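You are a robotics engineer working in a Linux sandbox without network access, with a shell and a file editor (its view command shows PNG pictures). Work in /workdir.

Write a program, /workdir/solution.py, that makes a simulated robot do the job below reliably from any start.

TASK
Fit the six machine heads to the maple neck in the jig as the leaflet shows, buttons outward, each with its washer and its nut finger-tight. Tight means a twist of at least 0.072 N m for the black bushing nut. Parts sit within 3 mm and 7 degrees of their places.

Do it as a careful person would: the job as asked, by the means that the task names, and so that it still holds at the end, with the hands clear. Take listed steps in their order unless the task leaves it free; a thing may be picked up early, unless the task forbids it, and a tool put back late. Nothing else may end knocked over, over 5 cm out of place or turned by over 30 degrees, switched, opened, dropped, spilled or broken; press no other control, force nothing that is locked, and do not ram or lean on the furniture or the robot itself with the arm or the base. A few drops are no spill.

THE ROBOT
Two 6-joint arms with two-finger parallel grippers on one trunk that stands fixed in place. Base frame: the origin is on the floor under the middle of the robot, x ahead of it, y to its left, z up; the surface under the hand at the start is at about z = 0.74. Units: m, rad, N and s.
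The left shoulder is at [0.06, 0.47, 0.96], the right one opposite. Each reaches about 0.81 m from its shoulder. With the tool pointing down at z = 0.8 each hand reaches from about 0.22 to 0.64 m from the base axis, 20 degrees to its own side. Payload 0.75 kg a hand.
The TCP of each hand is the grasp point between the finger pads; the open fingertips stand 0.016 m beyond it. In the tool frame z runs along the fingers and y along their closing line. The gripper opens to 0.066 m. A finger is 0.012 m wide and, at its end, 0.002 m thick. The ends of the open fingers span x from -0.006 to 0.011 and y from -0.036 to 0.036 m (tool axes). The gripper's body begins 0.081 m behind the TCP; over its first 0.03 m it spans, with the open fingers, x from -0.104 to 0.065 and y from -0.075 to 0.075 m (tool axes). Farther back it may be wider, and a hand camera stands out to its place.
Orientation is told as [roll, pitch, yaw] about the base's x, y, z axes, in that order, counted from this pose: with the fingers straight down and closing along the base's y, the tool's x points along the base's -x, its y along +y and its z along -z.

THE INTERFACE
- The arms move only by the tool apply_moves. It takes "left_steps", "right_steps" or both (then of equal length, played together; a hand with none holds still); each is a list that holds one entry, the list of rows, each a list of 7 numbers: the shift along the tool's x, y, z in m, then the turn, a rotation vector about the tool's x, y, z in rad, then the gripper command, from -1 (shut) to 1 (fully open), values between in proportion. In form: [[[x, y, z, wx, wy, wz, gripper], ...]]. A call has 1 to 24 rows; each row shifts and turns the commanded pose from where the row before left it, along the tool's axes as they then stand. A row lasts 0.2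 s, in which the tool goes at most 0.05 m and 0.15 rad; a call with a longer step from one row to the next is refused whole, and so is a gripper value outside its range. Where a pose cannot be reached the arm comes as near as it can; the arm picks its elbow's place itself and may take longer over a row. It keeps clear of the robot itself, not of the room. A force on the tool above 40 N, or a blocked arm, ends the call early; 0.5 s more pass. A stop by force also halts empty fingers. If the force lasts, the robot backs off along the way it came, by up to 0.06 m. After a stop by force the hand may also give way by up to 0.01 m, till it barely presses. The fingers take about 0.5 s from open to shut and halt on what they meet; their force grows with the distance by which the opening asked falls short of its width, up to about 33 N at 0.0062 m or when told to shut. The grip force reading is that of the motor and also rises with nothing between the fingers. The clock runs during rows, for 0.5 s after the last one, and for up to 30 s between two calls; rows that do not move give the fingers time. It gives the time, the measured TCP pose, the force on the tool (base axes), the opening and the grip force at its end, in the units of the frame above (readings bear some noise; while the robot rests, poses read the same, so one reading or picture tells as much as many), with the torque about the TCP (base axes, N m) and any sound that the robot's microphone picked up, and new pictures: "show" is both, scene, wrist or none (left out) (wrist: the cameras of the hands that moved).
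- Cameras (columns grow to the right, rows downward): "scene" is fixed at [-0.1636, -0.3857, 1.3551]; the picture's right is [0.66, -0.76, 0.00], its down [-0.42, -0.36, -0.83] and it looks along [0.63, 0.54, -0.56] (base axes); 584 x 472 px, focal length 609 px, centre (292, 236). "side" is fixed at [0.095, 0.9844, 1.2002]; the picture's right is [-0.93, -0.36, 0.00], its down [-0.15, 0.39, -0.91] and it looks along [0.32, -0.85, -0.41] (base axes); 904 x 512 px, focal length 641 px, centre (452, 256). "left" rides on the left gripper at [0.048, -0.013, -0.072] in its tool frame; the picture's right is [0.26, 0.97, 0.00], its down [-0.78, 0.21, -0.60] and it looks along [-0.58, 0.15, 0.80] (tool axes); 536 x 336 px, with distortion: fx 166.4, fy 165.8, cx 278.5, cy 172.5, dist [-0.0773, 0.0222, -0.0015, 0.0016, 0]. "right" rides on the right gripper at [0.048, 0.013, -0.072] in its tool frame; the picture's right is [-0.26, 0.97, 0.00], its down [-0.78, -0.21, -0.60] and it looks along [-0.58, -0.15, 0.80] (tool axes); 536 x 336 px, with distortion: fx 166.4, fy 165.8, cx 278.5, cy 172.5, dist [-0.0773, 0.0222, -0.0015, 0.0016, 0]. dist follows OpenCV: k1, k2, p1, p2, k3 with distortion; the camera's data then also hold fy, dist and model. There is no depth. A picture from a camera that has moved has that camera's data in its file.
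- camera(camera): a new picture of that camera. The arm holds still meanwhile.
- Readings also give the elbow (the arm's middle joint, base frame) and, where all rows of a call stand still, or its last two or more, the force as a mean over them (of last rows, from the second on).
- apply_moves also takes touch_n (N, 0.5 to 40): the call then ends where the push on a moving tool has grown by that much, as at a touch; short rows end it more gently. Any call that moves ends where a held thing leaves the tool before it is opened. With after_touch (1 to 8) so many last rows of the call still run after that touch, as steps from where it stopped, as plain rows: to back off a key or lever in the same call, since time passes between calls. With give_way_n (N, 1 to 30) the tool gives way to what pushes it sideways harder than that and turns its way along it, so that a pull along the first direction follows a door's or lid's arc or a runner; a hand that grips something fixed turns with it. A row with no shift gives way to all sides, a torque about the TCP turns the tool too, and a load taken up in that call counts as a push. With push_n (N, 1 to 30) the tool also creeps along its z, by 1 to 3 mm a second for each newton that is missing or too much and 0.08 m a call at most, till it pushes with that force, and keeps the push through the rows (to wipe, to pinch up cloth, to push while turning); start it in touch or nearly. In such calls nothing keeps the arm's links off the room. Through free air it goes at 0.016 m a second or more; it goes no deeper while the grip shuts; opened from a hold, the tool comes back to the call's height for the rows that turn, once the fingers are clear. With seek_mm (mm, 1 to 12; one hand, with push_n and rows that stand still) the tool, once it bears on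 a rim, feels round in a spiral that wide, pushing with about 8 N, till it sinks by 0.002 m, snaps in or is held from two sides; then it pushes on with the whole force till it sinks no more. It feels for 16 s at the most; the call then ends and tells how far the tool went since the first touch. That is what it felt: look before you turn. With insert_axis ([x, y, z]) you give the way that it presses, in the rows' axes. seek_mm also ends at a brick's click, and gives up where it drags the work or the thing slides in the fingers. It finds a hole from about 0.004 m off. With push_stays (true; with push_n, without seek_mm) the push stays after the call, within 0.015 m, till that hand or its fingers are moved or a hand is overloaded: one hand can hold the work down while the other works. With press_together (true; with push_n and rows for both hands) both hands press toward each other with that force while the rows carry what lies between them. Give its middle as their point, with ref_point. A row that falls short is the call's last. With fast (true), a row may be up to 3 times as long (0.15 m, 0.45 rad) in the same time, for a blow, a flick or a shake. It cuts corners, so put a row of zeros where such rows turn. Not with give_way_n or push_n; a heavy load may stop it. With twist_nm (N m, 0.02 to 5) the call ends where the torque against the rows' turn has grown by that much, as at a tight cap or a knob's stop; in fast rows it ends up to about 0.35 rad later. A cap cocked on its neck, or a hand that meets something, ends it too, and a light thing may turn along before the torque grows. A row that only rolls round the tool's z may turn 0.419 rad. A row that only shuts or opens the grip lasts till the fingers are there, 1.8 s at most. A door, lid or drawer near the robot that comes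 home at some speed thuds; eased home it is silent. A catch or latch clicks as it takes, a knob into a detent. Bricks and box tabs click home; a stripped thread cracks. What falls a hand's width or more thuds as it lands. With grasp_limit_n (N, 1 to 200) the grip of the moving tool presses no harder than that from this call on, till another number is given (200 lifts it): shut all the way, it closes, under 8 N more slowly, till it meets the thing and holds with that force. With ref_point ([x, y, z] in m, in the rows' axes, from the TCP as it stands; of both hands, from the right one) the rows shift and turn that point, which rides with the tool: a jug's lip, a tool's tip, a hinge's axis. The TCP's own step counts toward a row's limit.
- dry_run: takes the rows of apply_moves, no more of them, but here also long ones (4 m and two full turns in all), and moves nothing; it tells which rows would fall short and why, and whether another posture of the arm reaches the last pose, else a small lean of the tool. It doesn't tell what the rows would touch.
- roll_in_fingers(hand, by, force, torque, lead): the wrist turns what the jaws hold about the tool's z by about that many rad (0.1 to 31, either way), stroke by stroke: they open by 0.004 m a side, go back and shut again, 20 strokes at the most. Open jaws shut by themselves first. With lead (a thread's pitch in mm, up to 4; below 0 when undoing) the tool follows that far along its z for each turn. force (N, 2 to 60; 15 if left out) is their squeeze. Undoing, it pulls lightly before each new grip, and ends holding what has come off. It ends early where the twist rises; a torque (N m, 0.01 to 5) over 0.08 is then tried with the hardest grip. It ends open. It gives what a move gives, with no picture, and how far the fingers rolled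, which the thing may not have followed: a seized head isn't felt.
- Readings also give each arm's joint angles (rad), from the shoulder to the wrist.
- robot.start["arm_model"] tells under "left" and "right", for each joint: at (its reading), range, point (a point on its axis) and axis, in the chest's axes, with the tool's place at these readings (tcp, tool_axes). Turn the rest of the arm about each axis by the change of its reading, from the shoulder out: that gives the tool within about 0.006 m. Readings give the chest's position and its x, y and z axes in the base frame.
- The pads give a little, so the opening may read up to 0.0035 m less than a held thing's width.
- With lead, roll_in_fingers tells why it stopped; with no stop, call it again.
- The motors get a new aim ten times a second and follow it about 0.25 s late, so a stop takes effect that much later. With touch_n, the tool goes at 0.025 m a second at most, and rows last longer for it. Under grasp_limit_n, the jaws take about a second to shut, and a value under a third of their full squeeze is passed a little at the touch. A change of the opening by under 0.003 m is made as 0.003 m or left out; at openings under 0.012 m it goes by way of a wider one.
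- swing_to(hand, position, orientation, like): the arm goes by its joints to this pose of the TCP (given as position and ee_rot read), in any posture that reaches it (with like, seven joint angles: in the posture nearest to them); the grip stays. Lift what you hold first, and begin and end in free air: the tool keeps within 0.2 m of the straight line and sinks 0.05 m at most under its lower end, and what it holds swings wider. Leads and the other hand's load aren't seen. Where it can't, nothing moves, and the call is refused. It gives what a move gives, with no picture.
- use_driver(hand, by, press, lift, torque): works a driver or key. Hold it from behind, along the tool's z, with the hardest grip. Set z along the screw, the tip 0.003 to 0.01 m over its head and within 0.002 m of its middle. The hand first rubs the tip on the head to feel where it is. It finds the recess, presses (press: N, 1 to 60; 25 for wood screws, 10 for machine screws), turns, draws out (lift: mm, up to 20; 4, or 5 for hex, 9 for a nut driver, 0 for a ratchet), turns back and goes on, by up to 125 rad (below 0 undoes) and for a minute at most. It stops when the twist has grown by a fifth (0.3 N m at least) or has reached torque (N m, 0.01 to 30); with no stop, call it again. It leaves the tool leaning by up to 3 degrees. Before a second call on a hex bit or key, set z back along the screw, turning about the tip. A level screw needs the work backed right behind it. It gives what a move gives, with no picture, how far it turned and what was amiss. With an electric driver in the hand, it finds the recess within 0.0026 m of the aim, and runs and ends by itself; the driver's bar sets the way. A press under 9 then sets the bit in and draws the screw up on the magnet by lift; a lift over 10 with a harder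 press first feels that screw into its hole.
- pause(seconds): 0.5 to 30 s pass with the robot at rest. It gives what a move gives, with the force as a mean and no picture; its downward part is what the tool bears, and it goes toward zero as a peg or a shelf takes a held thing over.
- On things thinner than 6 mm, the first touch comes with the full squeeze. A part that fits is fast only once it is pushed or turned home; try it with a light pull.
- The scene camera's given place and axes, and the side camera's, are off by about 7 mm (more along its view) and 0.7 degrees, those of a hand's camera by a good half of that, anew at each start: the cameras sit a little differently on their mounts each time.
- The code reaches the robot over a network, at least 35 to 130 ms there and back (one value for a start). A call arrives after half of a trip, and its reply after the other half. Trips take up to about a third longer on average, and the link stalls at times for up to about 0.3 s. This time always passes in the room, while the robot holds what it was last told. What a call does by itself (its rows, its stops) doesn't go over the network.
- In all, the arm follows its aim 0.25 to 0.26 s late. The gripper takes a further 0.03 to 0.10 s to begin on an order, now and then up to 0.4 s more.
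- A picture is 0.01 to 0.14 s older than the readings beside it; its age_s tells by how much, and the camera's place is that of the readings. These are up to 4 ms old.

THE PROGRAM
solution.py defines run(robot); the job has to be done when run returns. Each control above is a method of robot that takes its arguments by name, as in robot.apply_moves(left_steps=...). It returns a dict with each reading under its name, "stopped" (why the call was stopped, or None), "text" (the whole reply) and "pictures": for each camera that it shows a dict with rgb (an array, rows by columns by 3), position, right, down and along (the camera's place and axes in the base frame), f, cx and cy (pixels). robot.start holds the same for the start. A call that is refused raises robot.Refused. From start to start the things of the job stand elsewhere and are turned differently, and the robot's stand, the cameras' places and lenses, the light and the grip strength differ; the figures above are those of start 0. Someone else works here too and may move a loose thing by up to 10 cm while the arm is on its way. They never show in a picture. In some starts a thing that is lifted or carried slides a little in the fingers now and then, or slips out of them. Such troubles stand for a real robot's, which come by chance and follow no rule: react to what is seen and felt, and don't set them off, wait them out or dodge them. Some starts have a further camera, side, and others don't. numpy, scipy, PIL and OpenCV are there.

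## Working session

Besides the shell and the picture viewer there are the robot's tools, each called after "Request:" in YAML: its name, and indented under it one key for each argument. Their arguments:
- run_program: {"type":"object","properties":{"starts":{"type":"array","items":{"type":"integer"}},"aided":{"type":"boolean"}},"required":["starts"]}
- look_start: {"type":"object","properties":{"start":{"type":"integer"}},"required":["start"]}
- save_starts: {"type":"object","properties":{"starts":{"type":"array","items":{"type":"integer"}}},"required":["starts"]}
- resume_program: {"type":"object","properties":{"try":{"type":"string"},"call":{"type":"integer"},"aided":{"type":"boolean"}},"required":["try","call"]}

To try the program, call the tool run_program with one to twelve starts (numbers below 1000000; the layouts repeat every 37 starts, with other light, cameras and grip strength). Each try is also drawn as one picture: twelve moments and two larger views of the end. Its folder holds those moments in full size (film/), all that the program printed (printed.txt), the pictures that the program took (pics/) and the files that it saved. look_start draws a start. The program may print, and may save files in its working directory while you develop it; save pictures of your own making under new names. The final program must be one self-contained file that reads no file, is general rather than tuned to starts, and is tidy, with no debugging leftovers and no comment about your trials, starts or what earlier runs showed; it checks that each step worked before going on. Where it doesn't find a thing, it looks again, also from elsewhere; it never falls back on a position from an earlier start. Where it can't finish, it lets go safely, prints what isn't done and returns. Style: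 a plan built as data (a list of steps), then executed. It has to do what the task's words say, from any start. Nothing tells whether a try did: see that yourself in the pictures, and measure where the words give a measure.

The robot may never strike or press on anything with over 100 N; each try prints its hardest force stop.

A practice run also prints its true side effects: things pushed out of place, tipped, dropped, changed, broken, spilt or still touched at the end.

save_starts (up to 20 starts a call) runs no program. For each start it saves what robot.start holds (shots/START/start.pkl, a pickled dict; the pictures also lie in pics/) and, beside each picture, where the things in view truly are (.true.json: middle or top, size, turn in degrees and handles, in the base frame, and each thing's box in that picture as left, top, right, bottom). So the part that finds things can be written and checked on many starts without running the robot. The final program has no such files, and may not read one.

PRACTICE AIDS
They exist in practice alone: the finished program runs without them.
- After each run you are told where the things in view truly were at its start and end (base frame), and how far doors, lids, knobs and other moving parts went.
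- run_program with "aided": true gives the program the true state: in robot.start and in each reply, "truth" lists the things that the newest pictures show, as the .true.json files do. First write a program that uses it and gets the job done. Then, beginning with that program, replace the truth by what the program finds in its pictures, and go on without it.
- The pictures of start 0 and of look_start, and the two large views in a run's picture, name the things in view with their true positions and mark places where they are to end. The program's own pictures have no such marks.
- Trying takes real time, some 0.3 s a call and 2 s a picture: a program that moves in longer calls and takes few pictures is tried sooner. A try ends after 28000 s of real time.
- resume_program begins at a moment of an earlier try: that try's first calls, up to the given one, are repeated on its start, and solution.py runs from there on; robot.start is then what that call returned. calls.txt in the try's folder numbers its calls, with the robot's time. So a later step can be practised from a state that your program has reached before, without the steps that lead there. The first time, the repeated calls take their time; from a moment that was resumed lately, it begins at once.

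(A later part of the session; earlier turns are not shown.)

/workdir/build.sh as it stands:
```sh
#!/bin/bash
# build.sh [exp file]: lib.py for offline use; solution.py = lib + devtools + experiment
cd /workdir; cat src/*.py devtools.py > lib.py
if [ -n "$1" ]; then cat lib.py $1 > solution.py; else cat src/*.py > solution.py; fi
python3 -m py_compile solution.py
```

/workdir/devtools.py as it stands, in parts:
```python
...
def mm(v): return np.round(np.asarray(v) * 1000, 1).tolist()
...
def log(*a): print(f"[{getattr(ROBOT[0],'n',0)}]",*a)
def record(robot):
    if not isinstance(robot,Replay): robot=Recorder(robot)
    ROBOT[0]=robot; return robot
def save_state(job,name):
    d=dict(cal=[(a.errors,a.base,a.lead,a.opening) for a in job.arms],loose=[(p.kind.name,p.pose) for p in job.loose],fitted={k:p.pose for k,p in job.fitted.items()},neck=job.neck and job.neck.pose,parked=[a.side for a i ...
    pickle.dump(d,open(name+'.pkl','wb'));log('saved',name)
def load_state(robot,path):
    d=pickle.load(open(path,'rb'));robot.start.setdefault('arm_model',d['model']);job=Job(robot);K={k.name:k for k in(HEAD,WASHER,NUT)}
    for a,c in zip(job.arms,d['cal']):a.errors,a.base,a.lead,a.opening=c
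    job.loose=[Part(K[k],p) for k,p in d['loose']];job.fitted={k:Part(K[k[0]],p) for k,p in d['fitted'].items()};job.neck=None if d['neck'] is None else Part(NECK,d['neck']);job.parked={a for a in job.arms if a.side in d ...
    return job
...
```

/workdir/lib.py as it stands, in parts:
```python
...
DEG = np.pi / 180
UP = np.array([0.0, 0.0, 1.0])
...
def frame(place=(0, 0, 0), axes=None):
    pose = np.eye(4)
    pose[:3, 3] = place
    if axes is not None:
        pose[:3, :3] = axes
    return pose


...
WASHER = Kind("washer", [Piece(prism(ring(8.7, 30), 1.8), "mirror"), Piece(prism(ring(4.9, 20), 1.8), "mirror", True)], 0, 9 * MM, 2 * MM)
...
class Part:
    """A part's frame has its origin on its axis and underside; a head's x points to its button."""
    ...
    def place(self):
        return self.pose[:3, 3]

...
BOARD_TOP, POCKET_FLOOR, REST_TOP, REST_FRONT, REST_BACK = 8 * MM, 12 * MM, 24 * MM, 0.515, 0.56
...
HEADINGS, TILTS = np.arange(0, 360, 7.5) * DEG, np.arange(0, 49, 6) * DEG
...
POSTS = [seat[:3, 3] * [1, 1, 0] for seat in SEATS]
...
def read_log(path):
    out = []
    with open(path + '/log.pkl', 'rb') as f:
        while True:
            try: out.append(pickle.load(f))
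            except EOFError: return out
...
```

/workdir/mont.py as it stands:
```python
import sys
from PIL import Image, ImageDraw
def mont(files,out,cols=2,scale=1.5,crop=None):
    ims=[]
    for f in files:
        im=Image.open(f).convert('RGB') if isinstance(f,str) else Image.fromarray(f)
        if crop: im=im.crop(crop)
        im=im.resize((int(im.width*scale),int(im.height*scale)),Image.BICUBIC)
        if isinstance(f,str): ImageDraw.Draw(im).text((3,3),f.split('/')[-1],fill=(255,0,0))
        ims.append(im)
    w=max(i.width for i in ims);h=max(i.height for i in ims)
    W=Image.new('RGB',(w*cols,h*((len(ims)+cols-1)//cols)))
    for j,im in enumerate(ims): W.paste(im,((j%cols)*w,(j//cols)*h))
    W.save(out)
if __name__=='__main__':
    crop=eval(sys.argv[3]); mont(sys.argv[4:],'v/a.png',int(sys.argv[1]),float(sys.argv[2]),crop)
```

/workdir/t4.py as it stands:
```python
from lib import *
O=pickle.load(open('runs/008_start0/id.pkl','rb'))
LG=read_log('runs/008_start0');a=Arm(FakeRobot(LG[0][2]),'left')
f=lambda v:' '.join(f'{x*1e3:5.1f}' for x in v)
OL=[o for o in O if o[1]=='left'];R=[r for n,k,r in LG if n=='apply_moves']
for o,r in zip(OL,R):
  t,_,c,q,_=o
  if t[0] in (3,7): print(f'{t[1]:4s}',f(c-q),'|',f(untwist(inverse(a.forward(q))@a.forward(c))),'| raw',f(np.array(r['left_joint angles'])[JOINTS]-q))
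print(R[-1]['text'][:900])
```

```bash
cd /workdir && cat src/h_neck.py devtools.py; tail -n 40 runs/023_start0/printed.txt; ls runs/023_start0
```

```text
    # The neck is too heavy for an outstretched arm, so one end of it always stays propped.

    def find_neck(self, views):
        score, pose = spot_neck(views, np.arange(-0.07, 0.33, 2 * MM), np.arange(-0.4, 0.4, 2 * MM))
        if score > 0.6:
            tip, prop = apply(pose, [[0, NECK_TIP, 0], [0, (REST_FRONT - pose[1, 3]) / pose[1, 1], 0]])
            propped = abs(prop[0]) < 0.045
            neck = fit_neck(views, lying(tip, prop + REST_TOP * propped * UP, NECK_TIP), np.r_[5 * MM, 5 * MM, 2 * MM, 0.005, 0.01, 0.05])
            log('neck', round(score, 2), mm(untwist(neck.pose)), round(neck.quality, 2))
            if neck.quality > 0.6:
                self.neck = neck
                return
        raise Setback("the neck is not in sight")

    def look_for_neck(self):
        self.find_neck([self.look_at(apply(self.neck.pose, [-0.02, 0.03, 0]), 0.22, arm=self.arms[0] if self.neck.place[1] > -0.03 else None)])

    def grasp_neck(self, arm, hold):
        arm.opening = FULL_OPENING
        view = self.snap(arm, shifted(self.neck.pose @ hold, 0.045 * UP))
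        seen = fit_part([view], self.neck, np.r_[5 * MM, 5 * MM, 2 * MM, 0.002, 0.002, 0.01], (8, 6, 4, 3, 2), axes=self.neck.pose[:3, :3], trace=neck_outlines)
        log('hover', mm(untwist(inverse(self.neck.pose @ frame(hold[:3, 3])) @ seen.pose @ frame(hold[:3, 3]))), round(seen.quality, 2))
        if seen.quality < 0.5:
            raise Setback("the neck is not where it was")
        self.neck.pose = shifted(self.neck.pose, (seen.pose @ hold - self.neck.pose @ hold)[:3, 3] * [1, 1, 0.5])
        goal = self.neck.pose @ hold
        for height in (25 * MM, 8 * MM):
            arm.move(shifted(goal, height * UP), stride=0.005)
        arm.move(goal, stride=0.002, free=False)
        width = arm.grip(0.0, force=200)
        log('gripped', mm(width), mm(arm.pose[:3, 3] - goal[:3, 3]))
        if not 0.036 < width < 0.06:
            self.release_neck(arm)
            raise Setback("the fingers missed the neck")

    def carry_neck(self, arm, hold, course, stride=0.008):
        for pose, prop, _ in course:
            arm.load = borne(hold[1, 3], prop)
            stopped = arm.move(pose @ hold, stride=stride)
            log('  carried', mm(arm.pose[:3, 3] - (pose @ hold)[:3, 3]), mm(rotvec(arm.pose[:3, :3] @ (pose @ hold)[:3, :3].T)), np.round(arm.efforts(), 1), round(np.linalg.norm(arm.reply['left_ft_force'])), mm(arm.width), stopped)
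            if stopped or np.linalg.norm((arm.pose - pose @ hold)[:3, 3]) > 0.012 or arm.width < 0.036:
                raise Setback("the neck did not follow")

    def release_neck(self, arm):
        arm.load = 0.0
        arm.move(arm.pose)
        arm.grip(FULL_OPENING)
        self.rise(arm, 0.1)

    def rest_heel(self):
        arm = self.arms[0]
        self.look_for_neck()
        hold = best_hold(arm, self.ground(self.neck), (0.44, 0.48, 0.52), np.arange(0, 41, 8), heel_course(self.neck.pose))
        self.grasp_neck(arm, hold)
        course = heel_course(self.neck.pose)
        self.carry_neck(arm, hold, course[1:])
        self.neck.pose = course[-1][0]
        self.release_neck(arm)
        self.look_for_neck()

    def watch_headstock(self, eye, guess):
        view = eye.look()
        spread = np.r_[8 * MM, 8 * MM, 8 * MM, 0.01, 0.03, 0.03]
        starts = [shifted(guess, np.array([x, y, 0]) * MM) for x in (0, -4, 4) for y in (0, -4, 4)]
        best = Part(NECK, guess)
        for start in starts:
            seen = fit_part([view], Part(NECK, start), spread, (5, 4, 3, 2, 1.5), trace=functools.partial(neck_outlines, reach=0.15))
            best = max(best, seen, key=lambda part: part.quality)
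            if best.quality > 0.8:
                break
        log('  seen', mm(untwist(best.pose)), 'expected', mm(best.place - guess[:3, 3]), round(best.quality, 2))
        if best.quality < 0.6:
            raise Setback("the headstock is not in sight")
        return best.pose

    def lower_neck(self):
        arm, eye = self.arms
        course = headstock_course(self.neck.pose)
        hold = best_hold(arm, self.ground(self.neck), (0.17, 0.2, 0.23), np.arange(20, 41, 5), course)
        self.grasp_neck(arm, hold)
        course = headstock_course(self.neck.pose)
        hold = inverse(self.neck.pose) @ arm.pose
        eye.opening = FULL_OPENING
        self.travel(eye, self.vantage(eye, np.array([0.01, 0.0, 0.075]), 0.17, -0.5, aside=0.3), height=0.15, yields=False)
        for pose, prop, rises in course[1:]:
            self.carry_neck(arm, hold, [(pose, prop, rises)])
            if rises:
                hold = inverse(self.watch_headstock(eye, arm.pose @ inverse(hold))) @ arm.pose
        save_state(self, 'over')
        for height in (0.07, 0.066, 0.066, 0.056, 0.05, 0.04, 0.03, 0.021):
            seen = self.watch_headstock(eye, arm.pose @ inverse(hold))
            hold = inverse(seen) @ arm.pose
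            heel = apply(seen, [0, REST_BACK, 0])
            goal = lying([0, 0, height], [heel[0], REST_BACK, REST_TOP]) @ hold
            arm.move(goal, stride=0.003, free=height > 0.06)
            if height > 0.06:
                arm.settle(goal, across=0.6 * MM, turn=0.5 * DEG, tries=4)
            log(height, 'heel', mm(heel), mm(arm.pose[:3, 3] - goal[:3, 3]), np.round(arm.efforts(), 1), arm.reply['stopped'])
        self.watch_headstock(eye, arm.pose @ inverse(hold))
        self.release_neck(arm)
        self.neck.pose = self.watch_headstock(eye, frame(REST_TOP * UP))
from scipy.optimize import least_squares
import pickle, time, os, sys, traceback
np.set_printoptions(precision=1, suppress=True, linewidth=200)
class FakeRobot:
    def __init__(self, start): self.start = start
def mm(v): return np.round(np.asarray(v) * 1000, 1).tolist()
def dump_view(v): return dict(rgb=v.rgb.astype(np.uint8), focal=v.focal, centre=v.centre, dist=v.dist, side=v.arm.side, q=v.q, width=v.width, pose=v.pose, tips=v.tips)
def load_view(d, arms=None):
    v = View.__new__(View); v.__dict__.update(d); v.arm = arms[d['side']] if arms else None; return v
class Recorder:
    """wraps the robot, logs every call and reply"""
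    def __init__(self, robot):
        self._r, self.start, self.Refused, self.n = robot, robot.start, robot.Refused, 0
        self._f = open('log.pkl', 'wb'); pickle.dump(('start', {}, dict(robot.start)), self._f)
    def __getattr__(self, name):
        def call(**kw):
            r = getattr(self._r, name)(**kw); self.n += 1; self.last = r
            pickle.dump((name, kw, dict(r)), self._f); self._f.flush(); return r
        return call
def read_log(path):
    out = []
    with open(path + '/log.pkl', 'rb') as f:
        while True:
            try: out.append(pickle.load(f))
            except EOFError: return out
class Replay:
    class Refused(Exception): pass
    def __init__(self, path):
        self.log = read_log(path); self.start = self.log[0][2]; self.n = 0
    def __getattr__(self, name):
        def call(**kw):
            self.n += 1
            if self.n >= len(self.log): raise SystemExit('end of log')
            assert self.log[self.n][0] == name, (self.n, name)
            self.last = self.log[self.n][2]; return self.last
        return call
def things(reply):
    T = reply['truth']; return T['things'] if isinstance(T, dict) else T
def dev_cell(robot, cal='/workdir/v/cal0.pkl'):
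    c = Cell(robot)
    for a, (e, b) in zip(c.arms, pickle.load(open(cal, 'rb'))): a.errors, a.base = e, b
    return c
def true_of(c, T, word, near):
    t = min((t for t in T if word in t['name']), key=lambda t: np.hypot(*(np.array(t['centre'][:2]) - near)))
    return apply(c.arms[0].base, np.array(t['centre']) + [.0007, .0015, .0008]), t['yaw'] * DEG
ROBOT=[None]
def log(*a): print(f"[{getattr(ROBOT[0],'n',0)}]",*a)
def record(robot):
    if not isinstance(robot,Replay): robot=Recorder(robot)
    ROBOT[0]=robot; return robot
def save_state(job,name):
    d=dict(cal=[(a.errors,a.base,a.lead,a.opening) for a in job.arms],loose=[(p.kind.name,p.pose) for p in job.loose],fitted={k:p.pose for k,p in job.fitted.items()},neck=job.neck and job.neck.pose,parked=[a.side for a in job.parked],model=job.robot.start['arm_model'],n=ROBOT[0].n)
    pickle.dump(d,open(name+'.pkl','wb'));log('saved',name)
def load_state(robot,path):
    d=pickle.load(open(path,'rb'));robot.start.setdefault('arm_model',d['model']);job=Job(robot);K={k.name:k for k in(HEAD,WASHER,NUT)}
    for a,c in zip(job.arms,d['cal']):a.errors,a.base,a.lead,a.opening=c
    job.loose=[Part(K[k],p) for k,p in d['loose']];job.fitted={k:Part(K[k[0]],p) for k,p in d['fitted'].items()};job.neck=None if d['neck'] is None else Part(NECK,d['neck']);job.parked={a for a in job.arms if a.side in d['parked']}
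    return job
def run_views(path,state):
    L=read_log(path);d=pickle.load(open(state,'rb'));R=FakeRobot(L[0][2]);R.start.setdefault('arm_model',d['model']);arms={};V={}
    for s,c in zip(('left','right'),d['cal']):
        a=Arm(R,s);a.errors,a.base=c[:2];arms[s]=a
    for n,(name,kw,r) in enumerate(L):
        if n and r.get('pictures') and 'left_position' in r:
            for s in r['pictures']:
                if s in arms: arms[s].read(r);V[n]=View(r['pictures'][s],arms[s])
    return V,L
def draw(view,parts,centre=None,half=40,scale=5,hidden_by=(),trace=None):
    c=view.project(parts[0].place if centre is None else centre).round().astype(int)
    pad=cv2.copyMakeBorder(view.rgb.astype(np.uint8),half*3,half*3,half*3,half*3,cv2.BORDER_CONSTANT);x0,y0=np.clip(c,-half,[536+half,336+half])+half*2
    im=cv2.resize(pad[y0:y0+2*half,x0:x0+2*half],None,fx=scale,fy=scale,interpolation=cv2.INTER_CUBIC)
    for part,col in zip(parts,[(255,0,0),(0,255,0),(0,0,255),(255,0,255),(0,255,255),(255,255,0)]*3):
        for _,_,px,_ in (trace or outlines)(view,part.kind.pieces,part.pose,hidden_by):
            for p in px: cv2.circle(im,tuple(np.round((p-c+half+.5)*scale-.5).astype(int).tolist()),1,col,-1)
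    return im
def tru(arm,word,near,r=None,off=(.0007,.0045,.0003)):
    r=r or arm.reply
    try:T=[t for t in things(r) if word in t['name']]
    except Exception: return None
    if not T:return None
    t=min(T,key=lambda t:np.linalg.norm(apply(arm.base,np.array(t['centre'])+off)-near))
    return mm(apply(arm.base,np.array(t['centre'])+off)),t['yaw'],t['tilt']
[1]   on post washer [0.8, 0.0, 38.1] 11 0.59 ([21.7, -41.8, 45.0], 64.0, 36)
[1]   on post washer [-0.3, 0.3, 38.0] 4 0.96 ([22.0, -0.8, 40.0], 38.0, 0)
[1]   on post washer [0.0, 0.0, 38.0] 0 0.0 ([22.0, -0.8, 40.0], 38.0, 0)
[1]   on post washer [0.0, 0.0, 38.0] 0 0.0 ([-21.3, -42.5, 45.0], 74.0, 28)
[1]   on post washer [0.5, -0.0, 38.0] 3 0.82 ([-21.0, -0.5, 40.0], 136.0, 0)
[1]   on post washer [0.3, -0.1, 38.0] -2 0.86 ([-21.8, 41.5, 40.0], -16.0, 0)
[5]   pressed [2.3, 3.9, 45.9] [-0.1 -2.  -1.6] ([-22.3, -43.5, 40.0], 67.0, 0)
[6]   wiggled [3.7, 3.2, 44.9] [-0.2  2.7 -0.1] ([-22.3, -43.5, 40.0], 67.0, 0)
[9]   on post washer [0.4, -0.4, 38.0] -2 0.9 ([-22.3, -43.5, 40.0], 67.0, 0)
[16]   pressed [0.3, -0.6, 42.3] [-0.1 -2.  -0.8] ([22.7, -42.8, 40.0], 67.0, 0)
[17]   wiggled [0.8, 0.9, 40.8] [0.2 3.3 0.6] ([22.7, -41.8, 40.0], 68.0, 0)
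[20]   on post washer [1.0, 0.9, 38.1] -5 0.87 ([22.7, -41.8, 40.0], 68.0, 0)
[20] carry washer 1.0 left 18 7 -52 [-175.7, 220.3, 1.6] [22.0, 42.0, 38.0]
[25]   hover [-5.0, 1.0, 0.0] 0.12 0.0
Traceback (most recent call last):
  File "solution.py", line 1721, in run
    j.fit_washer(2)
    ~~~~~~~~~~~~^^^
  File "solution.py", line 1537, in fit_washer
    axes = self.fetch(WASHER, seat, self.post_costs(WASHER, index, THREAD_START))
  File "solution.py", line 1249, in fetch
    self.take(carry)
    ~~~~~~~~~^^^^^^^
  File "solution.py", line 1289, in take
    self.relocate(part, above)
    ~~~~~~~~~~~~~^^^^^^^^^^^^^
  File "solution.py", line 1264, in relocate
    raise Setback(f"the {part.kind.name} is not where it was")
<run_path>.Setback: the washer is not where it was
calls.txt
film
film.png
log.pkl
pics
printed.txt
solution.py
```

```bash
cd /workdir && cat > exp.py <<'EOF'
def retry(f,*a):
    for n in range(3):
        try: return f(*a)
        except Setback as e: log('SETBACK',e)
def run(robot):
    robot=record(robot)
    j=load_state(robot,'/workdir/runs/016_start0/lowered.pkl');j.neck.pose=frame(REST_TOP*UP);j.parked={j.arms[0]}
    j.loose=[p for p in j.loose if p.kind is not WASHER or p.place[1]>.2]
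    for k in (3,4,0,1,5):j.fitted[WASHER.name,k]=Part(WASHER,frame(POSTS[k]+.038*UP))
    retry(j.fit_washer,2)
    log([(p.kind.name,mm(p.place)) for p in j.loose])
    save_state(j,'washers')
    for k,t in ((2,None),(1,42),(4,None)):
        s=retry(j.start_nut,k);save_state(j,f'started{k}')
        j.extra=0 if t is None else 9*(np.abs(TILTS-t*DEG)>.01)[:,None]
        if s: retry(j.run_nut,k,s)
        save_state(j,f'run{k}')
EOF
./build.sh exp.py; sed -n 440,455p runs/023_start0/calls.txt
```

```text
440 840.0 s apply_moves
441 840.7 s apply_moves
442 841.5 s apply_moves
443 843.3 s apply_moves
444 847.3 s apply_moves
445 848.8 s apply_moves
446 850.0 s apply_moves
447 851.0 s apply_moves
448 852.4 s apply_moves
449 857.8 s apply_moves
450 858.7 s apply_moves
451 864.1 s apply_moves
452 865.5 s apply_moves
453 867.0 s apply_moves
454 871.8 s apply_moves
455 874.8 s apply_moves
```

Request:
resume_program:
  try: "023_start0"
  call: 447
  aided: true

```text
start 0: the program ran to its end; ended at 2043 s after 719 calls; force stops 1, the hardest at 40 N; side effects: none; picture: runs/024_start0/film.png
truly, at the start (base frame, m): maple guitar neck middle [0.592, 0.18, 0.753], turned -90.0 degrees; black machine head middle [0.371, 0.18, 0.763], turned -167.0 degrees; steel washer middle [0.286, 0.175, 0.741], turned 82.0 degrees; black machine head middle [0.343, 0.553, 0.763], turned -58.0 degrees; steel washer middle [0.332, 0.098, 0.741], turned 90.0 degrees; black machine head middle [0.335, 0.483, 0.763], turned 79.0 degrees; steel washer middle [0.37, -0.048, 0.741], turned 105.0 degrees; black machine head middle [0.323, 0.3, 0.763], turned -69.0 degrees; steel washer middle [0.372, -0.113, 0.741], turned 55.0 degrees; black machine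 head middle [0.337, 0.412, 0.763], turned -165.0 degrees; steel washer middle [0.281, 0.013, 0.741], turned 95.0 degrees; black machine head middle [0.373, 0.043, 0.763], turned 131.0 degrees; steel washer middle [0.314, -0.106, 0.741], turned 92.0 degrees; black bushing nut middle [0.328, 0.155, 0.743], turned -115.0 degrees; black bushing nut middle [0.383, 0.237, 0.743], turned -56.0 degrees; black bushing nut middle [0.381, 0.106, 0.743], turned 37.0 degrees
truly, at the end (base frame, m): maple guitar neck middle [0.463, 0.194, 0.778], turned -90.0 degrees; black machine head middle [0.5, -0.087, 0.775], turned -90.0 degrees; steel washer middle [0.484, -0.003, 0.78], turned 23.0 degrees; black machine head middle [0.425, -0.044, 0.776], turned 90.0 degrees; steel washer middle [0.484, -0.087, 0.78], turned 68.0 degrees; black machine head middle [0.5, -0.046, 0.776], turned -91.0 degrees; steel washer middle [0.484, -0.045, 0.78], turned 21.0 degrees; black machine head middle [0.425, -0.003, 0.775], turned 90.0 degrees; steel washer middle [0.441, -0.087, 0.78], turned 71.0 degrees; black machine head middle [0.425, -0.087, 0.775], turned 90.0 degrees; steel washer middle [0.441, -0.002, 0.78], turned -24.0 degrees; black machine head middle [0.5, -0.004, 0.776], turned -93.0 degrees; steel washer middle [0.441, -0.045, 0.78], turned -159.0 degrees; black bushing nut middle [0.328, 0.155, 0.743], turned -115.0 degrees; black bushing nut middle [0.383, 0.237, 0.743], turned -56.0 degrees; black bushing nut middle [0.441, -0.045, 0.784], turned -25.0 degrees
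 left 18 7 -30 [-81.0, 151.2, -0.2] [-22.0, 0.0, 40.0]
[551]   hover [-0.5, 0.0, -0.0] 0.93 1.0
[557]   touch [0.2, -0.7, 0.3] [ 0.3 -4.5 -0.1]
[557]   near [-0.1, 0.1, -0.0] 0.96
[558]   gripped 13.4 [3.5, 1.2, 0.5]
[560]   in hand [-0.4, 0.0, -0.0] [ 0.  1. -0.] 1.0 13.4
[565]   over [1.0, 1.2, 54.1] [-0.5 -1.7 -0.9]
[566]   centred [0.0, -0.2, 53.0] [ 0.4 -0.1 -0. ]
[569]   down [0.6, -0.9, 46.7] [ 0.2 -4.4 -1.9] 13.4 ([-21.1, -1.5, 50.0], 8.0, 1)
[571]   turned 60 [0.3, -0.5, 46.4] [ 0.3 -3.7 -0.3] 13.4 ([-22.1, -1.5, 50.0], -52.0, 1)
[573]   pulled [-0.4, 0.9, 46.6] [0.5 4.9 0.4] 13.4 ([-22.0, -0.5, 50.0], -52.0, 0)
[575] saved started4
[575] strokes 0.7 right 180.0 0 142
[584]   0.17 45 180 [-0.2, 0.1, -0.8] [-0.2, 0.1, -0.8] [0.5, -0.5, -1.0] [13.2, 13.2] 0.06 ([-22.0, -0.5, 50.0], 173.0, 0) 
[594]   0.54 0 180 [1.8, 2.3, 0.9] [1.3, 1.4, 2.4] [0.7, 0.3, 0.5] [13.2, 13.2] 0.02 ([-21.0, -0.5, 49.0], -7.0, 1) 
[603]   1.04 0 180 [0.7, 1.6, -1.0] [-0.1, -0.1, 0.1] [1.0, 0.1, -0.4] [13.2, 13.2] 0.01 ([-21.0, -0.5, 48.0], 173.0, 1) 
[613]   1.54 0 180 [1.8, 0.3, -2.4] [0.5, -0.3, -1.0] [0.4, 0.2, -1.6] [13.2, 13.2] 0.05 ([-21.0, -0.5, 48.0], -7.0, 1) 
[621]   2.04 0 180 [1.1, -0.4, -3.8] [0.3, -0.1, -0.2] [0.4, 0.3, -0.6] [13.2, 13.2] 0.02 ([-21.0, -0.5, 47.0], 173.0, 0) 
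[628]   2.54 0 180 [1.1, 0.6, -2.4] [0.9, 0.6, -0.1] [0.5, 0.5, 1.2] [13.2, 13.2] 0.06 ([-21.0, -0.5, 47.0], -7.0, 1) 
[638]   3.04 0 180 [2.0, 0.6, -1.0] [-1.0, -0.0, -0.3] [0.7, -0.7, -1.7] [13.2, 13.2] 0.05 ([-22.0, -0.5, 46.0], 173.0, 0) 
[648]   3.54 0 180 [0.2, -1.3, -3.6] [1.3, -0.2, 0.7] [0.1, 0.4, -0.3] [13.2, 13.2] 0.07 ([-21.0, -0.5, 46.0], -7.0, 1) 
[658]   4.04 0 180 [1.0, -1.3, -3.6] [0.2, 1.2, 0.3] [0.2, 0.6, 0.9] [13.2, 13.2] 0.03 ([-21.0, -0.5, 46.0], 173.0, 1) 
[668]   4.54 0 180 [0.3, 2.3, 1.2] [0.6, 0.7, 0.4] [0.5, 0.5, -0.0] [13.2, 13.2] 0.06 ([-21.0, 0.5, 45.0], -7.0, 0) 
[677]   5.04 0 180 [0.3, 1.8, -0.9] [0.5, 0.4, 0.8] [0.7, 0.1, -0.1] [13.2, 13.2] 0.01 ([-21.0, -0.5, 44.0], 173.0, 1) 
[707]   5.54 0 180 [0.5, -0.3, -3.5] [0.8, 0.0, 0.6] [0.8, 0.3, 1.3] [13.2, 13.2, 13.2, 13.2, 13.2, 13.2, 13.2, 13.2, 13.2, 13.2, 13.2, 13.2, 13.2, 13.2, 13.2, 13.2, 13.2, 13.2, 13.2, 13.2, 13.2, 13.2, 13.2, 13.2, 13.2] 0.12 ([-21.0, 0.5, 44.0], -5.0, 0) 
[716]   6.04 0 30 [0.8, 1.1, -1.7] [0.6, 1.1, 0.6] [0.5, 0.4, 2.0] [13.2, 13.2, 13.4, 13.7, 14.1] 0.26 ([-21.0, -0.5, 44.0], -25.0, 0) 
[719]   on post nut [0.5, 0.5, 40.5] 7 0.76 ([-21.0, -0.5, 44.0], -25.0, 0)
[719] saved run4
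```

```bash
cd /workdir && cut -c1-260 runs/024_start0/printed.txt | head -120
```

```text
[0] carry washer 1.0 left 18 7 -52 [-175.7, 220.3, 1.6] [22.0, 42.0, 38.0]
[5]   hover [7.0, 0.0, 0.0] 0.12 0.0
[8] SETBACK the washer is not where it was
[8] carry washer 0.9 left 18 15 -60 [-117.5, 246.9, 0.2] [22.0, 42.0, 38.0]
[10]   hover [-0.5, 0.2, -0.0] 0.97 1.0
[15]   touch [0.4, 0.7, 0.2] [ 0.1 -5.7 -1. ]
[15]   near [-0.3, -0.3, -0.0] 0.97
[16]   gripped 15.8 [5.9, 0.8, 0.1]
[19]   in hand [-1.6, 0.0, 0.1] [-1.  2.  1.] 0.93 15.5
[24]   over [1.0, -1.1, 54.4] [-0.1 -1.8 -0. ]
[27]   centred [0.1, -0.2, 53.8] [-0.1 -1.1 -0.4]
[30]   on post washer [0.4, 0.0, 38.1] 4 0.78 ([23.2, 41.2, 40.0], 24.0, 0)
[30] [('nut', [-79.3, 281.4, 0.4]), ('nut', [-81.0, 151.2, -0.2]), ('nut', [-133.5, 199.8, 0.1]), ('nut', [-1.9, -154.9, -0.3]), ('nut', [-132.8, -140.6, -0.6]), ('nut', [62.6, 3.9, -0.4])]
[30] saved washers
[30] carry nut 1.7 right 18 345 97 [-1.9, -154.9, -0.3] [22.0, 42.0, 40.0]
[35]   hover [0.5, 0.0, -0.0] 0.91 0.97
[42]   touch [-0.1, -0.0, 0.5] [-0.5 -2.9  0.4]
[42]   near [-0.2, -0.1, -0.0] 0.98
[43]   gripped 13.4 [2.5, -0.9, 0.8]
[46]   in hand [-0.1, 0.0, 0.1] [-0.  1.  0.] 1.0 13.4
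[50]   over [0.2, -0.8, 54.0] [-0.5 -1.6  0.3]
[56]   centred [1.0, 0.3, 55.2] [0.3 0.8 1. ]
[59]   down [0.4, -0.2, 46.6] [-0.1 -4.6 -0.9] 13.0 ([-80.2, 150.8, 3.0], 37.0, 0)
[61]   turned 60 [0.5, 0.5, 46.2] [ 0.1 -3.   0.3] 13.0 ([-80.2, 150.8, 3.0], 37.0, 0)
[63]   pulled [-0.9, 0.3, 46.5] [-0.1  5.3  0.9] 13.0 ([-80.2, 150.8, 3.0], 37.0, 0)
[65] saved started2
[65] strokes 1.7 left 90.0 24 0
[74]   0.17 38 90 [0.8, 0.5, -0.9] [0.8, 0.5, -0.9] [-1.1, -0.2, -0.2] [13.2, 13.2] 0.03 ([-80.2, 150.8, 3.0], 37.0, 0) 
[78]   0.31 30 90 [-0.1, 0.9, 0.2] [-0.1, 0.9, 0.2] [-0.5, -0.9, -0.0] [13.2, 13.2] 0.03 ([-80.2, 150.8, 3.0], 37.0, 0) 
[82]   0.48 30 90 [0.1, -0.0, -0.4] [0.1, -0.0, -0.4] [-0.8, -0.3, -0.5] [13.2, 13.2] 0.05 ([-80.2, 150.8, 3.0], 37.0, 0) 
[86]   0.65 30 90 [-1.3, 0.1, 0.9] [-1.3, 0.1, 0.9] [-0.3, 0.1, 0.4] [13.2, 13.2] 0.07 ([-80.2, 150.8, 3.0], 37.0, 0) 
[90]   0.81 30 90 [-1.0, -0.5, 1.1] [-1.0, -0.5, 1.1] [-0.4, -0.1, 0.8] [13.2, 13.2] 0.08 ([-80.2, 150.8, 3.0], 37.0, 0) 
[94]   0.98 30 90 [0.9, 0.4, 0.5] [0.9, 0.4, 0.5] [-0.5, -1.7, 1.1] [13.2, 13.2] 0.06 ([-80.2, 150.8, 3.0], 37.0, 0) 
[98]   1.15 30 90 [-0.7, -0.6, -0.3] [-0.7, -0.6, -0.3] [-0.6, -0.7, 0.2] [13.2, 13.2] 0.04 ([-80.2, 150.8, 3.0], 37.0, 0) 
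[102]   1.31 30 90 [0.0, 0.3, 0.1] [0.0, 0.3, 0.1] [0.2, -0.5, 0.4] [13.2, 13.2] 0.01 ([-80.2, 150.8, 3.0], 37.0, 0) 
[106]   1.48 30 90 [-0.3, -0.3, 1.5] [-0.3, -0.3, 1.5] [-0.4, -0.5, 1.4] [13.2, 13.2] 0.12 ([-80.2, 150.8, 3.0], 37.0, 0) 
[110]   1.65 30 90 [0.4, -0.5, 0.8] [0.4, -0.5, 0.8] [-0.2, -0.7, 0.5] [13.2, 13.2] 0.04 ([-80.2, 150.8, 3.0], 37.0, 0) 
[116]   1.81 30 90 [2.3, 0.8, 0.7] [0.1, 0.3, 0.4] [-0.2, -0.5, 0.1] [13.2, 13.2] 0.02 ([-80.2, 150.8, 3.0], 37.0, 0) 
[120]   1.98 30 90 [0.6, -0.6, 0.5] [0.6, -0.6, 0.5] [-0.5, -1.5, 0.6] [13.2, 13.2] 0.09 ([-80.2, 150.8, 3.0], 37.0, 0) 
[125]   2.15 30 90 [-0.3, -1.6, 0.9] [0.1, -0.9, 0.8] [-0.5, -0.8, 0.5] [13.2, 13.2] 0.07 ([-80.2, 150.8, 3.0], 37.0, 0) 
[129]   2.31 30 90 [0.5, -1.3, 0.6] [0.5, -1.3, 0.6] [0.1, -0.9, 0.7] [13.2, 13.2] 0.09 ([-80.2, 150.8, 3.0], 37.0, 0) 
[134]   2.48 30 90 [0.0, -2.0, 0.6] [0.3, -0.8, 0.1] [-0.1, -0.7, -0.0] [13.2, 13.2] 0.04 ([-80.2, 150.8, 3.0], 37.0, 0) 
[138]   2.65 30 90 [1.0, -1.0, 0.8] [1.0, -1.0, 0.8] [0.2, -2.0, 0.5] [13.2, 13.2] 0.02 ([-80.2, 150.8, 3.0], 37.0, 0) 
[146]   2.81 30 90 [2.1, -0.7, -0.3] [0.5, -1.2, 0.5] [-0.2, -0.8, 0.1] [13.2, 13.2] 0.08 ([-80.2, 150.8, 3.0], 37.0, 0) 
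[151]   2.98 30 90 [-0.3, -0.4, -1.8] [0.9, -0.9, 1.4] [-0.0, -1.8, 1.7] [13.0, 13.0] 0.06 ([-80.2, 150.8, 3.0], 37.0, 0) 
[159]   3.15 30 90 [-0.4, -0.7, -3.1] [0.4, -1.6, 1.9] [-0.6, -0.9, 1.4] [13.2, 13.2] 0.05 ([-80.2, 150.8, 3.0], 37.0, 0) 
[166]   3.31 30 90 [1.1, -1.4, 4.0] [0.0, 0.7, -0.1] [-0.5, -1.6, 2.4] [13.2, 13.2] 0.11 ([-80.2, 150.8, 3.0], 37.0, 0) 
[172]   3.48 30 90 [1.6, -1.3, 3.6] [-0.3, -0.7, 0.8] [-0.4, -0.8, 1.0] [13.2, 13.2] 0.07 ([-80.2, 150.8, 3.0], 37.0, 0) 
[179]   3.65 30 90 [1.6, 0.5, 1.6] [1.2, -0.8, 1.4] [-0.6, -0.8, 1.2] [13.2, 13.2] 0.08 ([-80.2, 150.8, 3.0], 37.0, 0) 
[183]   3.81 30 90 [-1.0, -0.2, -0.2] [-1.0, -0.2, -0.2] [-0.1, 1.1, -0.4] [13.2, 13.2] 0.1 ([-80.2, 150.8, 3.0], 37.0, 0) 
[187]   3.98 30 90 [-0.5, 0.3, -0.0] [-0.5, 0.3, -0.0] [-0.3, 0.0, 0.1] [13.2, 13.2] 0.05 ([-80.2, 150.8, 3.0], 37.0, 0) 
[191]   4.15 30 90 [-0.1, 1.1, -1.2] [-0.1, 1.1, -1.2] [-0.5, 0.4, -0.9] [13.2, 13.2] -0.01 ([-80.2, 150.8, 3.0], 37.0, 0) 
[195]   4.31 30 90 [0.5, 0.7, -0.2] [0.5, 0.7, -0.2] [-0.8, -0.7, -0.1] [13.2, 13.2] 0.09 ([-80.2, 150.8, 3.0], 37.0, 0) 
[199]   4.48 30 90 [0.8, 1.1, 0.2] [0.8, 1.1, 0.2] [-0.5, -0.5, 0.2] [13.2, 13.2] 0.09 ([-80.2, 150.8, 3.0], 37.0, 0) 
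[205]   4.65 30 90 [1.0, 0.8, 1.5] [0.4, -0.9, 1.5] [-0.6, -0.7, 1.1] [13.2, 13.2] 0.1 ([-80.2, 150.8, 3.0], 37.0, 0) 
[209]   4.81 30 90 [-0.7, 0.3, -1.0] [-0.7, 0.3, -1.0] [-0.5, -0.2, -0.9] [13.2, 13.2] 0.05 ([-80.2, 150.8, 3.0], 37.0, 0) 
[213]   4.98 30 90 [-0.8, 0.5, -1.5] [-0.8, 0.5, -1.5] [-0.6, -0.2, -1.6] [13.2, 13.2] 0.08 ([-80.2, 150.8, 3.0], 37.0, 0) 
[217]   5.15 30 90 [-0.1, 0.2, -1.2] [-0.1, 0.2, -1.2] [-0.7, -1.0, -0.9] [13.2, 13.2] 0.12 ([-80.2, 150.8, 3.0], 37.0, 0) 
[228]   5.31 30 90 [0.1, -0.1, -0.5] [0.1, -0.1, -0.5] [-0.7, 0.3, -0.9] [13.2, 13.2, 13.2, 13.2, 13.2, 13.0, 13.0, 13.0, 13.0] 0.06 ([-80.2, 150.8, 3.0], 37.0, 0) 
[239]   5.48 30 90 [-0.6, -0.0, -0.7] [-0.6, -0.0, -0.7] [-0.6, -0.2, -1.3] [13.2, 13.2, 13.2, 13.2, 13.2, 13.2, 13.2, 13.2, 13.2] 0.09 ([-80.2, 150.8, 3.0], 37.0, 0) 
[250]   5.65 30 90 [-0.7, -0.1, -0.6] [-0.7, -0.1, -0.6] [-0.7, -0.0, -0.7] [13.2, 13.2, 13.2, 13.2, 13.2, 13.2, 13.2, 13.2, 13.2] 0.07 ([-80.2, 150.8, 3.0], 37.0, 0) 
[261]   5.81 30 90 [0.1, 1.4, -1.3] [0.1, 1.4, -1.3] [-0.4, 0.4, -0.5] [13.2, 13.0, 13.0, 13.0, 13.0, 13.0, 13.0, 13.0, 13.0] 0.14 ([-80.2, 150.8, 3.0], 37.0, 0) 
[272]   5.98 30 90 [-0.2, 0.5, -1.5] [-0.2, 0.5, -1.5] [-0.7, 0.4, -1.3] [13.2, 13.2, 13.2, 13.2, 13.2, 13.2, 13.2, 13.4, 13.7] 0.33 ([-80.2, 150.8, 3.0], 37.0, 0) 
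[280]   6.15 30 37 [0.1, 1.9, -1.7] [0.1, 1.1, -0.3] [0.6, -0.2, -0.2] [13.4, 14.1] 0.23 ([-80.2, 150.8, 3.0], 37.0, 0) 
[283]   on post nut [-0.1, 0.1, 40.0] 34 0.86 ([-80.2, 150.8, 3.0], 37.0, 0)
[283] saved run2
[283] carry nut 1.2 right 12 352 105 [-132.8, -140.6, -0.6] [22.0, 0.0, 40.0]
[287]   hover [0.5, -0.1, -0.0] 0.91 1.0
[293]   touch [-0.2, 0.9, 0.3] [ 0.1 -4.   0.1]
[293]   near [-0.1, 0.2, -0.0] 0.91
[294]   gripped 13.4 [1.9, 0.3, 0.6]
[297]   in hand [-0.3, -0.0, 0.0] [-0.  0. -0.] 0.62 13.4
[303]   over [1.0, -0.2, 53.0] [-0.3 -1.3 -1.1]
[306]   centred [-0.1, -0.3, 53.2] [0.  2.4 0.8]
[309]   down [1.8, 0.7, 47.8] [-0.2 -2.3 -0.6] 13.0 ([-80.2, 150.8, 3.0], 37.0, 0)
[311]   turned 90 [0.8, 0.1, 46.6] [-0.3 -1.   1. ] 13.0 ([-80.2, 150.8, 3.0], 37.0, 0)
[313]   pulled [-0.5, -0.2, 47.7] [-0.1  6.1  2.7] 13.0 ([-80.2, 150.8, 3.0], 37.0, 0)
[315] saved started1
[315] strokes 3.7 left 90.0 42 0
[325]   0.25 0 90 [-0.5, 0.9, -2.7] [-0.2, 0.3, -1.3] [-0.9, -0.1, -1.1] [13.2, 13.2] 0.17 ([-80.2, 150.8, 3.0], 37.0, 0) 
[333]   0.50 23 90 [-0.2, 0.5, -1.7] [0.6, 1.5, -0.2] [-0.4, 0.2, -0.2] [13.2, 13.2] 0.1 ([-80.2, 150.8, 3.0], 37.0, 0) 
[340]   0.69 30 90 [-0.6, -1.2, 2.3] [-1.0, -0.6, 0.3] [-0.3, -0.2, 0.2] [13.2, 13.2] 0.1 ([-80.2, 150.8, 3.0], 37.0, 0) 
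[345]   0.85 30 90 [-0.5, -1.7, 2.0] [0.7, -1.1, 1.2] [-0.5, -0.9, 0.3] [13.2, 13.2] 0.1 ([-80.2, 150.8, 3.0], 37.0, 0) 
[350]   1.02 30 90 [0.2, -2.4, 0.9] [0.9, -0.7, 0.5] [-0.5, -0.2, -0.8] [13.2, 13.2] 0.14 ([-80.2, 150.8, 3.0], 37.0, 0) 
[354]   1.19 30 90 [-1.1, -0.8, 0.5] [-1.1, -0.8, 0.5] [-0.5, -0.5, 0.3] [13.2, 13.2] 0.09 ([-80.2, 150.8, 3.0], 37.0, 0) 
[358]   1.35 30 90 [0.6, -1.0, 0.4] [0.6, -1.0, 0.4] [-0.5, -1.8, 0.5] [13.2, 13.2] 0.09 ([-80.2, 150.8, 3.0], 37.0, 0) 
[364]   1.52 30 90 [-0.3, -2.0, -1.1] [0.6, -0.3, -1.4] [-0.3, -0.3, -0.3] [13.2, 13.2] 0.06 ([-80.2, 150.8, 3.0], 37.0, 0) 
[371]   1.69 30 90 [0.5, -3.7, 5.0] [0.2, -0.9, -0.2] [-1.1, -0.1, -0.2] [13.2, 13.2] 0.09 ([-80.2, 150.8, 3.0], 37.0, 0) 
[377]   1.85 30 90 [-1.7, -2.8, 3.1] [-0.2, -0.1, 1.1] [-0.3, -0.3, 0.3] [13.2, 13.2] 0.05 ([-80.2, 150.8, 3.0], 37.0, 0) 
[381]   2.02 30 90 [-0.5, -1.1, -1.0] [-0.5, -1.1, -1.0] [-0.5, -0.5, -1.1] [13.2, 13.2] 0.12 ([-80.2, 150.8, 3.0], 37.0, 0) 
[385]   2.19 30 90 [-0.8, -1.2, -1.1] [-0.8, -1.2, -1.1] [-0.7, -1.0, -0.4] [13.2, 13.2] 0.07 ([-80.2, 150.8, 3.0], 37.0, 0) 
[392]   2.35 30 90 [-1.6, -1.5, -0.1] [-0.7, -0.9, -0.1] [-0.1, -1.1, 0.1] [13.2, 13.2] 0.07 ([-80.2, 150.8, 3.0], 37.0, 0) 
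[398]   2.52 30 90 [0.2, -0.8, -1.6] [0.2, -0.2, -1.3] [-0.6, -0.3, -0.9] [13.2, 13.2] 0.13 ([-80.2, 150.8, 3.0], 37.0, 0) 
[406]   2.69 30 90 [0.4, -2.6, 6.0] [0.4, -1.0, 1.6] [-0.4, -1.1, 1.2] [13.2, 13.2] 0.09 ([-80.2, 150.8, 3.0], 37.0, 0) 
[414]   2.85 30 90 [-1.5, -2.2, 2.8] [-0.7, 0.0, -1.4] [-0.2, -0.4, -1.3] [13.2, 13.2] 0.02 ([-80.2, 150.8, 3.0], 37.0, 0) 
[418]   3.02 30 90 [0.0, -0.2, -1.1] [0.0, -0.2, -1.1] [-0.5, -0.8, -0.6] [13.2, 13.2] 0.07 ([-80.2, 150.8, 3.0], 37.0, 0) 
[422]   3.19 30 90 [-0.8, -1.1, -1.0] [-0.8, -1.1, -1.0] [-0.3, -1.4, -0.8] [13.2, 13.2] 0.08 ([-80.2, 150.8, 3.0], 37.0, 0) 
[428]   3.35 30 90 [-0.7, -1.5, -1.1] [0.7, -0.9, 0.8] [-0.6, -0.7, 0.4] [13.2, 13.2] 0.18 ([-80.2, 150.8, 3.0], 37.0, 0) 
[432]   3.52 30 90 [-1.0, -1.0, 0.0] [-1.0, -1.0, 0.0] [-0.7, -0.7, -0.6] [13.2, 13.2] 0.13 ([-80.2, 150.8, 3.0], 37.0, 0) 
[436]   3.69 30 90 [-0.1, -0.9, -0.6] [-0.1, -0.9, -0.6] [-0.4, -1.2, -0.3] [13.2, 13.2] 0.13 ([-80.2, 150.8, 3.0], 37.0, 0) 
[441]   3.85 30 90 [-1.7, -1.8, -1.9] [0.3, -0.8, -1.0] [-0.8, -0.9, -0.9] [13.2, 13.2] 0.2 ([-80.2, 150.8, 3.0], 37.0, 0) 
[448]   4.02 30 90 [-1.5, -2.9, 1.5] [-1.0, -0.0, 0.4] [0.1, -0.0, -0.2] [13.2, 13.2] 0.12 ([-80.2, 150.8, 3.0], 37.0, 0) 
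[452]   4.19 30 90 [-0.5, -1.2, 0.6] [-0.5, -1.2, 0.6] [-0.1, -1.2, 0.6] [13.2, 13.2] 0.07 ([-80.2, 150.8, 3.0], 37.0, 0) 
[457]   4.35 30 90 [-0.8, -1.9, 0.7] [-0.5, -1.2, 0.9] [0.1, -0.8, 0.8] [13.2, 13.2] 0.11 ([-80.2, 150.8, 3.0], 37.0, 0) 
[462]   4.52 30 90 [-0.7, -1.7, 0.7] [-0.1, -1.3, 1.2] [0.2, -1.7, 0.9] [13.2, 13.2] 0.03 ([-80.2, 150.8, 3.0], 37.0, 0) 
[468]   4.69 30 90 [-0.3, -2.3, -0.2] [-0.1, 0.3, -0.8] [0.2, -1.2, -0.1] [13.2, 13.2] 0.07 ([-80.2, 150.8, 3.0], 37.0, 0) 
[475]   4.85 30 90 [0.6, -2.7, -1.0] [0.5, -0.1, 0.9] [0.0, -1.3, 1.5] [13.2, 13.2] 0.11 ([-80.2, 150.8, 3.0], 37.0, 0) 
[483]   5.02 30 90 [0.1, -4.8, 5.0] [-0.1, -0.8, 0.7] [0.1, -0.6, -0.1] [13.2, 13.2] 0.09 ([-80.2, 150.8, 3.0], 37.0, 0) 
[489]   5.19 30 90 [-0.7, -1.6, -0.7] [0.2, -1.2, 0.8] [0.1, -0.7, 0.6] [13.2, 13.2] 0.09 ([-80.2, 150.8, 3.0], 37.0, 0) 
[501]   5.35 30 90 [-1.2, -1.4, -1.0] [0.4, -1.2, 1.4] [-0.1, -0.8, 1.4] [13.2, 13.2, 13.2, 13.2, 13.2, 13.2, 13.2, 13.2, 13.2] 0.11 ([-80.2, 150.8, 3.0], 37.0, 0) 
[513]   5.52 30 90 [-1.1, -0.6, -1.9] [0.2, -0.4, -0.7] [-0.0, -0.2, -1.1] [13.2, 13.2, 13.2, 13.2, 13.2, 13.2, 13.2, 13.2, 13.2] 0.1 ([-80.2, 150.8, 3.0], 37.0, 0) 
[525]   5.69 30 90 [-0.6, -2.4, 1.0] [-0.5, 0.2, -0.0] [0.1, 0.5, -0.7] [13.2, 13.2, 13.2, 13.2, 13.2, 13.2, 13.2, 13.2, 13.2] 0.17 ([-80.2, 150.8, 3.0], 37.0, 0) 
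[536]   5.85 30 90 [-0.3, -1.0, 1.1] [-0.3, -1.0, 1.1] [0.1, -0.2, 0.8] [13.2, 13.2, 13.2, 13.2, 13.2, 13.2, 13.2, 13.2, 13.2] 0.25 ([-80.2, 150.8, 3.0], 37.0, 0) 
[545]   6.02 30 75 [0.5, -0.7, -0.3] [0.5, -0.7, -0.3] [0.0, -1.7, -0.1] [13.2, 13.2, 13.2, 13.2, 13.4, 13.7, 14.1] 0.36 ([-80.2, 150.8, 3.0], 37.0, 0) 
[548]   on post nut [-0.1, 0.0, 40.3] -2 0.72 ([-80.2, 150.8, 3.0], 37.0, 0)
[548] saved run1
[548] carry nut 1.7 left 18 7 -30 [-81.0, 151.2, -0.2] [-22.0, 0.0, 40.0]
[551]   hover [-0.5, 0.0, -0.0] 0.93 1.0
[557]   touch [0.2, -0.7, 0.3] [ 0.3 -4.5 -0.1]
[557]   near [-0.1, 0.1, -0.0] 0.96
```

```bash
cd /workdir
cat t6.py; grep -n "seated\|carry\|down" runs/011_start0/printed.txt | cut -c1-200 | head -40; grep -n "def run" -A25 runs/011_start0/solution.py | tail -30; python3 - <<'EOF'
import pickle
from lib import *
L=read_log('runs/024_start0')
print(set(str(r.get('sound',r.get('sounds'))) for _,_,r in L), L[5][2].keys())
import re
for n,(name,kw,r) in enumerate(L):
    t=r.get('text','')
    for w in ('crack','thud','click','sound','heard'):
        if w in t: print(n,[l for l in t.split('\n') if w in l][:2])
EOF
```

```text
from lib import *
from mont import mont
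def load(run):
    D=pickle.load(open(run+'/survey.pkl','rb'));V=[load_view(d) for d in D['views']];base=D['cal'][0][1]
    T=things(read_log(run)[0][2]);return V,base,T
if __name__=='__main__':
  for run in sys.argv[1:]:
    V,base,T=load(run);t=time.time()
    P=find_parts(V,np.arange(-.25,.16,.00125),np.arange(-.22,.69,.00125));print(run,len(P),time.time()-t)
    for p in sorted(P,key=lambda p:(p.kind.name,-p.quality)):
        if p.quality<.45:continue
        c=apply(p.pose,[.016*(p.kind is HEAD),0,p.kind.height/2])
        tt=[(apply(base,t['centre'])-c,t) for t in T if p.kind.name in t['name']];d,t=min(tt,key=lambda e:np.linalg.norm(e[0]))
        print(p.kind.name[-6:],f'{p.quality:.2f}',mm(p.place),round(p.lean/DEG),*((mm(d),round(wrap(t['yaw']*DEG+np.pi/2-p.yaw,p.kind.period or 1e-9)/DEG)) if np.linalg.norm(d)<.012 else ['-']))
1:[0] carry 0 2.6 left 36 232 [-94.4, 240.9, 0.5]
11:[17] down [0.4, -0.7, -0.4, -0.4, 0.2, 0.3]
13:[22] seated? [0.2, 0.0, -0.8, -0.6, -0.8, -0.5] 0.69
15:[22] carry 1 1.4 left 24 120 [-112.4, 524.2, 1.4]
25:[43] down [0.4, -0.1, 0.6, -0.1, -0.1, 0.3]
27:[48] seated? [-0.6, 0.4, -0.6, 1.2, 1.0, -0.6] 0.72
29:[48] carry 2 1.0 left 18 180 [-77.0, 98.5, 0.5]
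39:[71] down [-0.2, 0.3, -0.5, 0.1, -0.1, -0.0]
41:[76] seated? [-0.5, 0.7, -0.4, 1.5, 0.0, -0.4] 0.83
43:[76] carry 3 1.8 left 24 52 [-128.9, 472.9, -0.7]
53:[100] down [-0.4, -0.3, -0.5, -0.2, 0.1, -0.2]
55:[105] seated? [-0.6, 0.4, -1.4, 2.3, -0.0, -0.5] 0.76
57:[105] carry 4 1.0 left 18 150 [-133.3, 589.3, 0.9]
67:[120] down [-0.3, -0.1, -0.4, 0.1, -0.1, 0.1]
69:[125] seated? [-0.4, 0.2, -1.3, 2.0, 1.1, 1.0] 0.8
71:[125] carry 5 0.6 left 6 180 [-153.9, 338.9, 1.1]
81:[149] down [-1.2, 1.4, 2.8, 0.2, 0.2, 0.1]
85:[156] seated? [0.3, 0.4, -2.4, 0.3, -4.0, -0.5] 0.84
1153:def run(robot):
1154-    j=load_state(record(robot),'/workdir/runs/010_start0/surveyed.pkl')
1155-    for i in range(6):
1156-        j.seat_head(i);save_state(j,f'head{i}')
1157-    j.look_at([0,0,.02]);j.look_at([0,0,.02],swing=-1);save_state(j,'heads')
{'None'} dict_keys(['stopped', 'text', 't', 'left_position', 'left_ee_rot', 'left_ft_force', 'left_mean force', 'left_torque', 'left_gripper_width', 'left_grasp_force', 'left_joint angles', 'left_elbow', 'right_position', 'right_ee_rot', 'right_ft_force', 'right_mean force', 'right_torque', 'right_gripper_width', 'right_grasp_force', 'right_joint angles', 'right_elbow', "left joints allow a turn about the tool's z of", 'chest position', 'chest axes', 'truth', 'pictures'])
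```

```bash
cd /workdir && for d in runs/009_* runs/010_* runs/011_* runs/024_*; do echo $d $(stat -c '%w' $d/solution.py | cut -c12-19) $(stat -c '%y' $d/solution.py | cut -c12-19) $(stat -c '%y' $d/log.pkl | cut -c12-19) $(stat -c '%y' $d/film.png | cut -c12-19) $(tail -1 $d/calls.txt) $(ls $d/pics | wc -l) first $(stat -c '%y' $d/pics/$(ls $d/pics | head -1) | cut -c12-19); done; stat -c '%y' solution.py; nproc; free -g; du -sh runs; df -h /workdir | tail -1
```

```text
runs/009_start10 15:46:13 15:46:13 15:47:05 00:00:00 11 40.6 s apply_moves 16 first 00:00:00
runs/009_start12 15:46:15 15:46:15 15:50:44 00:00:00 55 236.7 s apply_moves 60 first 00:00:00
runs/009_start23 15:45:31 15:45:31 15:49:57 00:00:00 49 220.0 s apply_moves 60 first 00:00:00
runs/009_start26 15:45:32 15:45:32 15:50:05 00:00:00 53 223.6 s apply_moves 60 first 00:00:00
runs/009_start32 15:45:32 15:45:32 15:50:26 00:00:00 61 246.0 s apply_moves 62 first 00:00:00
runs/009_start7 15:45:31 15:45:31 15:49:46 00:00:00 50 212.0 s apply_moves 60 first 00:00:00
runs/010_start0 16:01:33 16:01:33 16:05:23 00:00:00 62 249.4 s apply_moves 64 first 00:00:00
runs/011_start0 16:07:10 16:07:10 16:14:56 00:00:00 215 496.1 s apply_moves 78 first 00:00:00
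runs/024_start0 18:00:01 18:00:01 18:52:11 00:00:00 1166 2043.3 s apply_moves 416 first 00:00:00
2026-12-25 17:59:45.163561368 +0000
2
               total        used        free      shared  buff/cache   available
Mem:               3           0           3           0           0           3
Swap:              0           0           0
879M	runs
/dev/vda        252G  2.6G   79G   4% /
```

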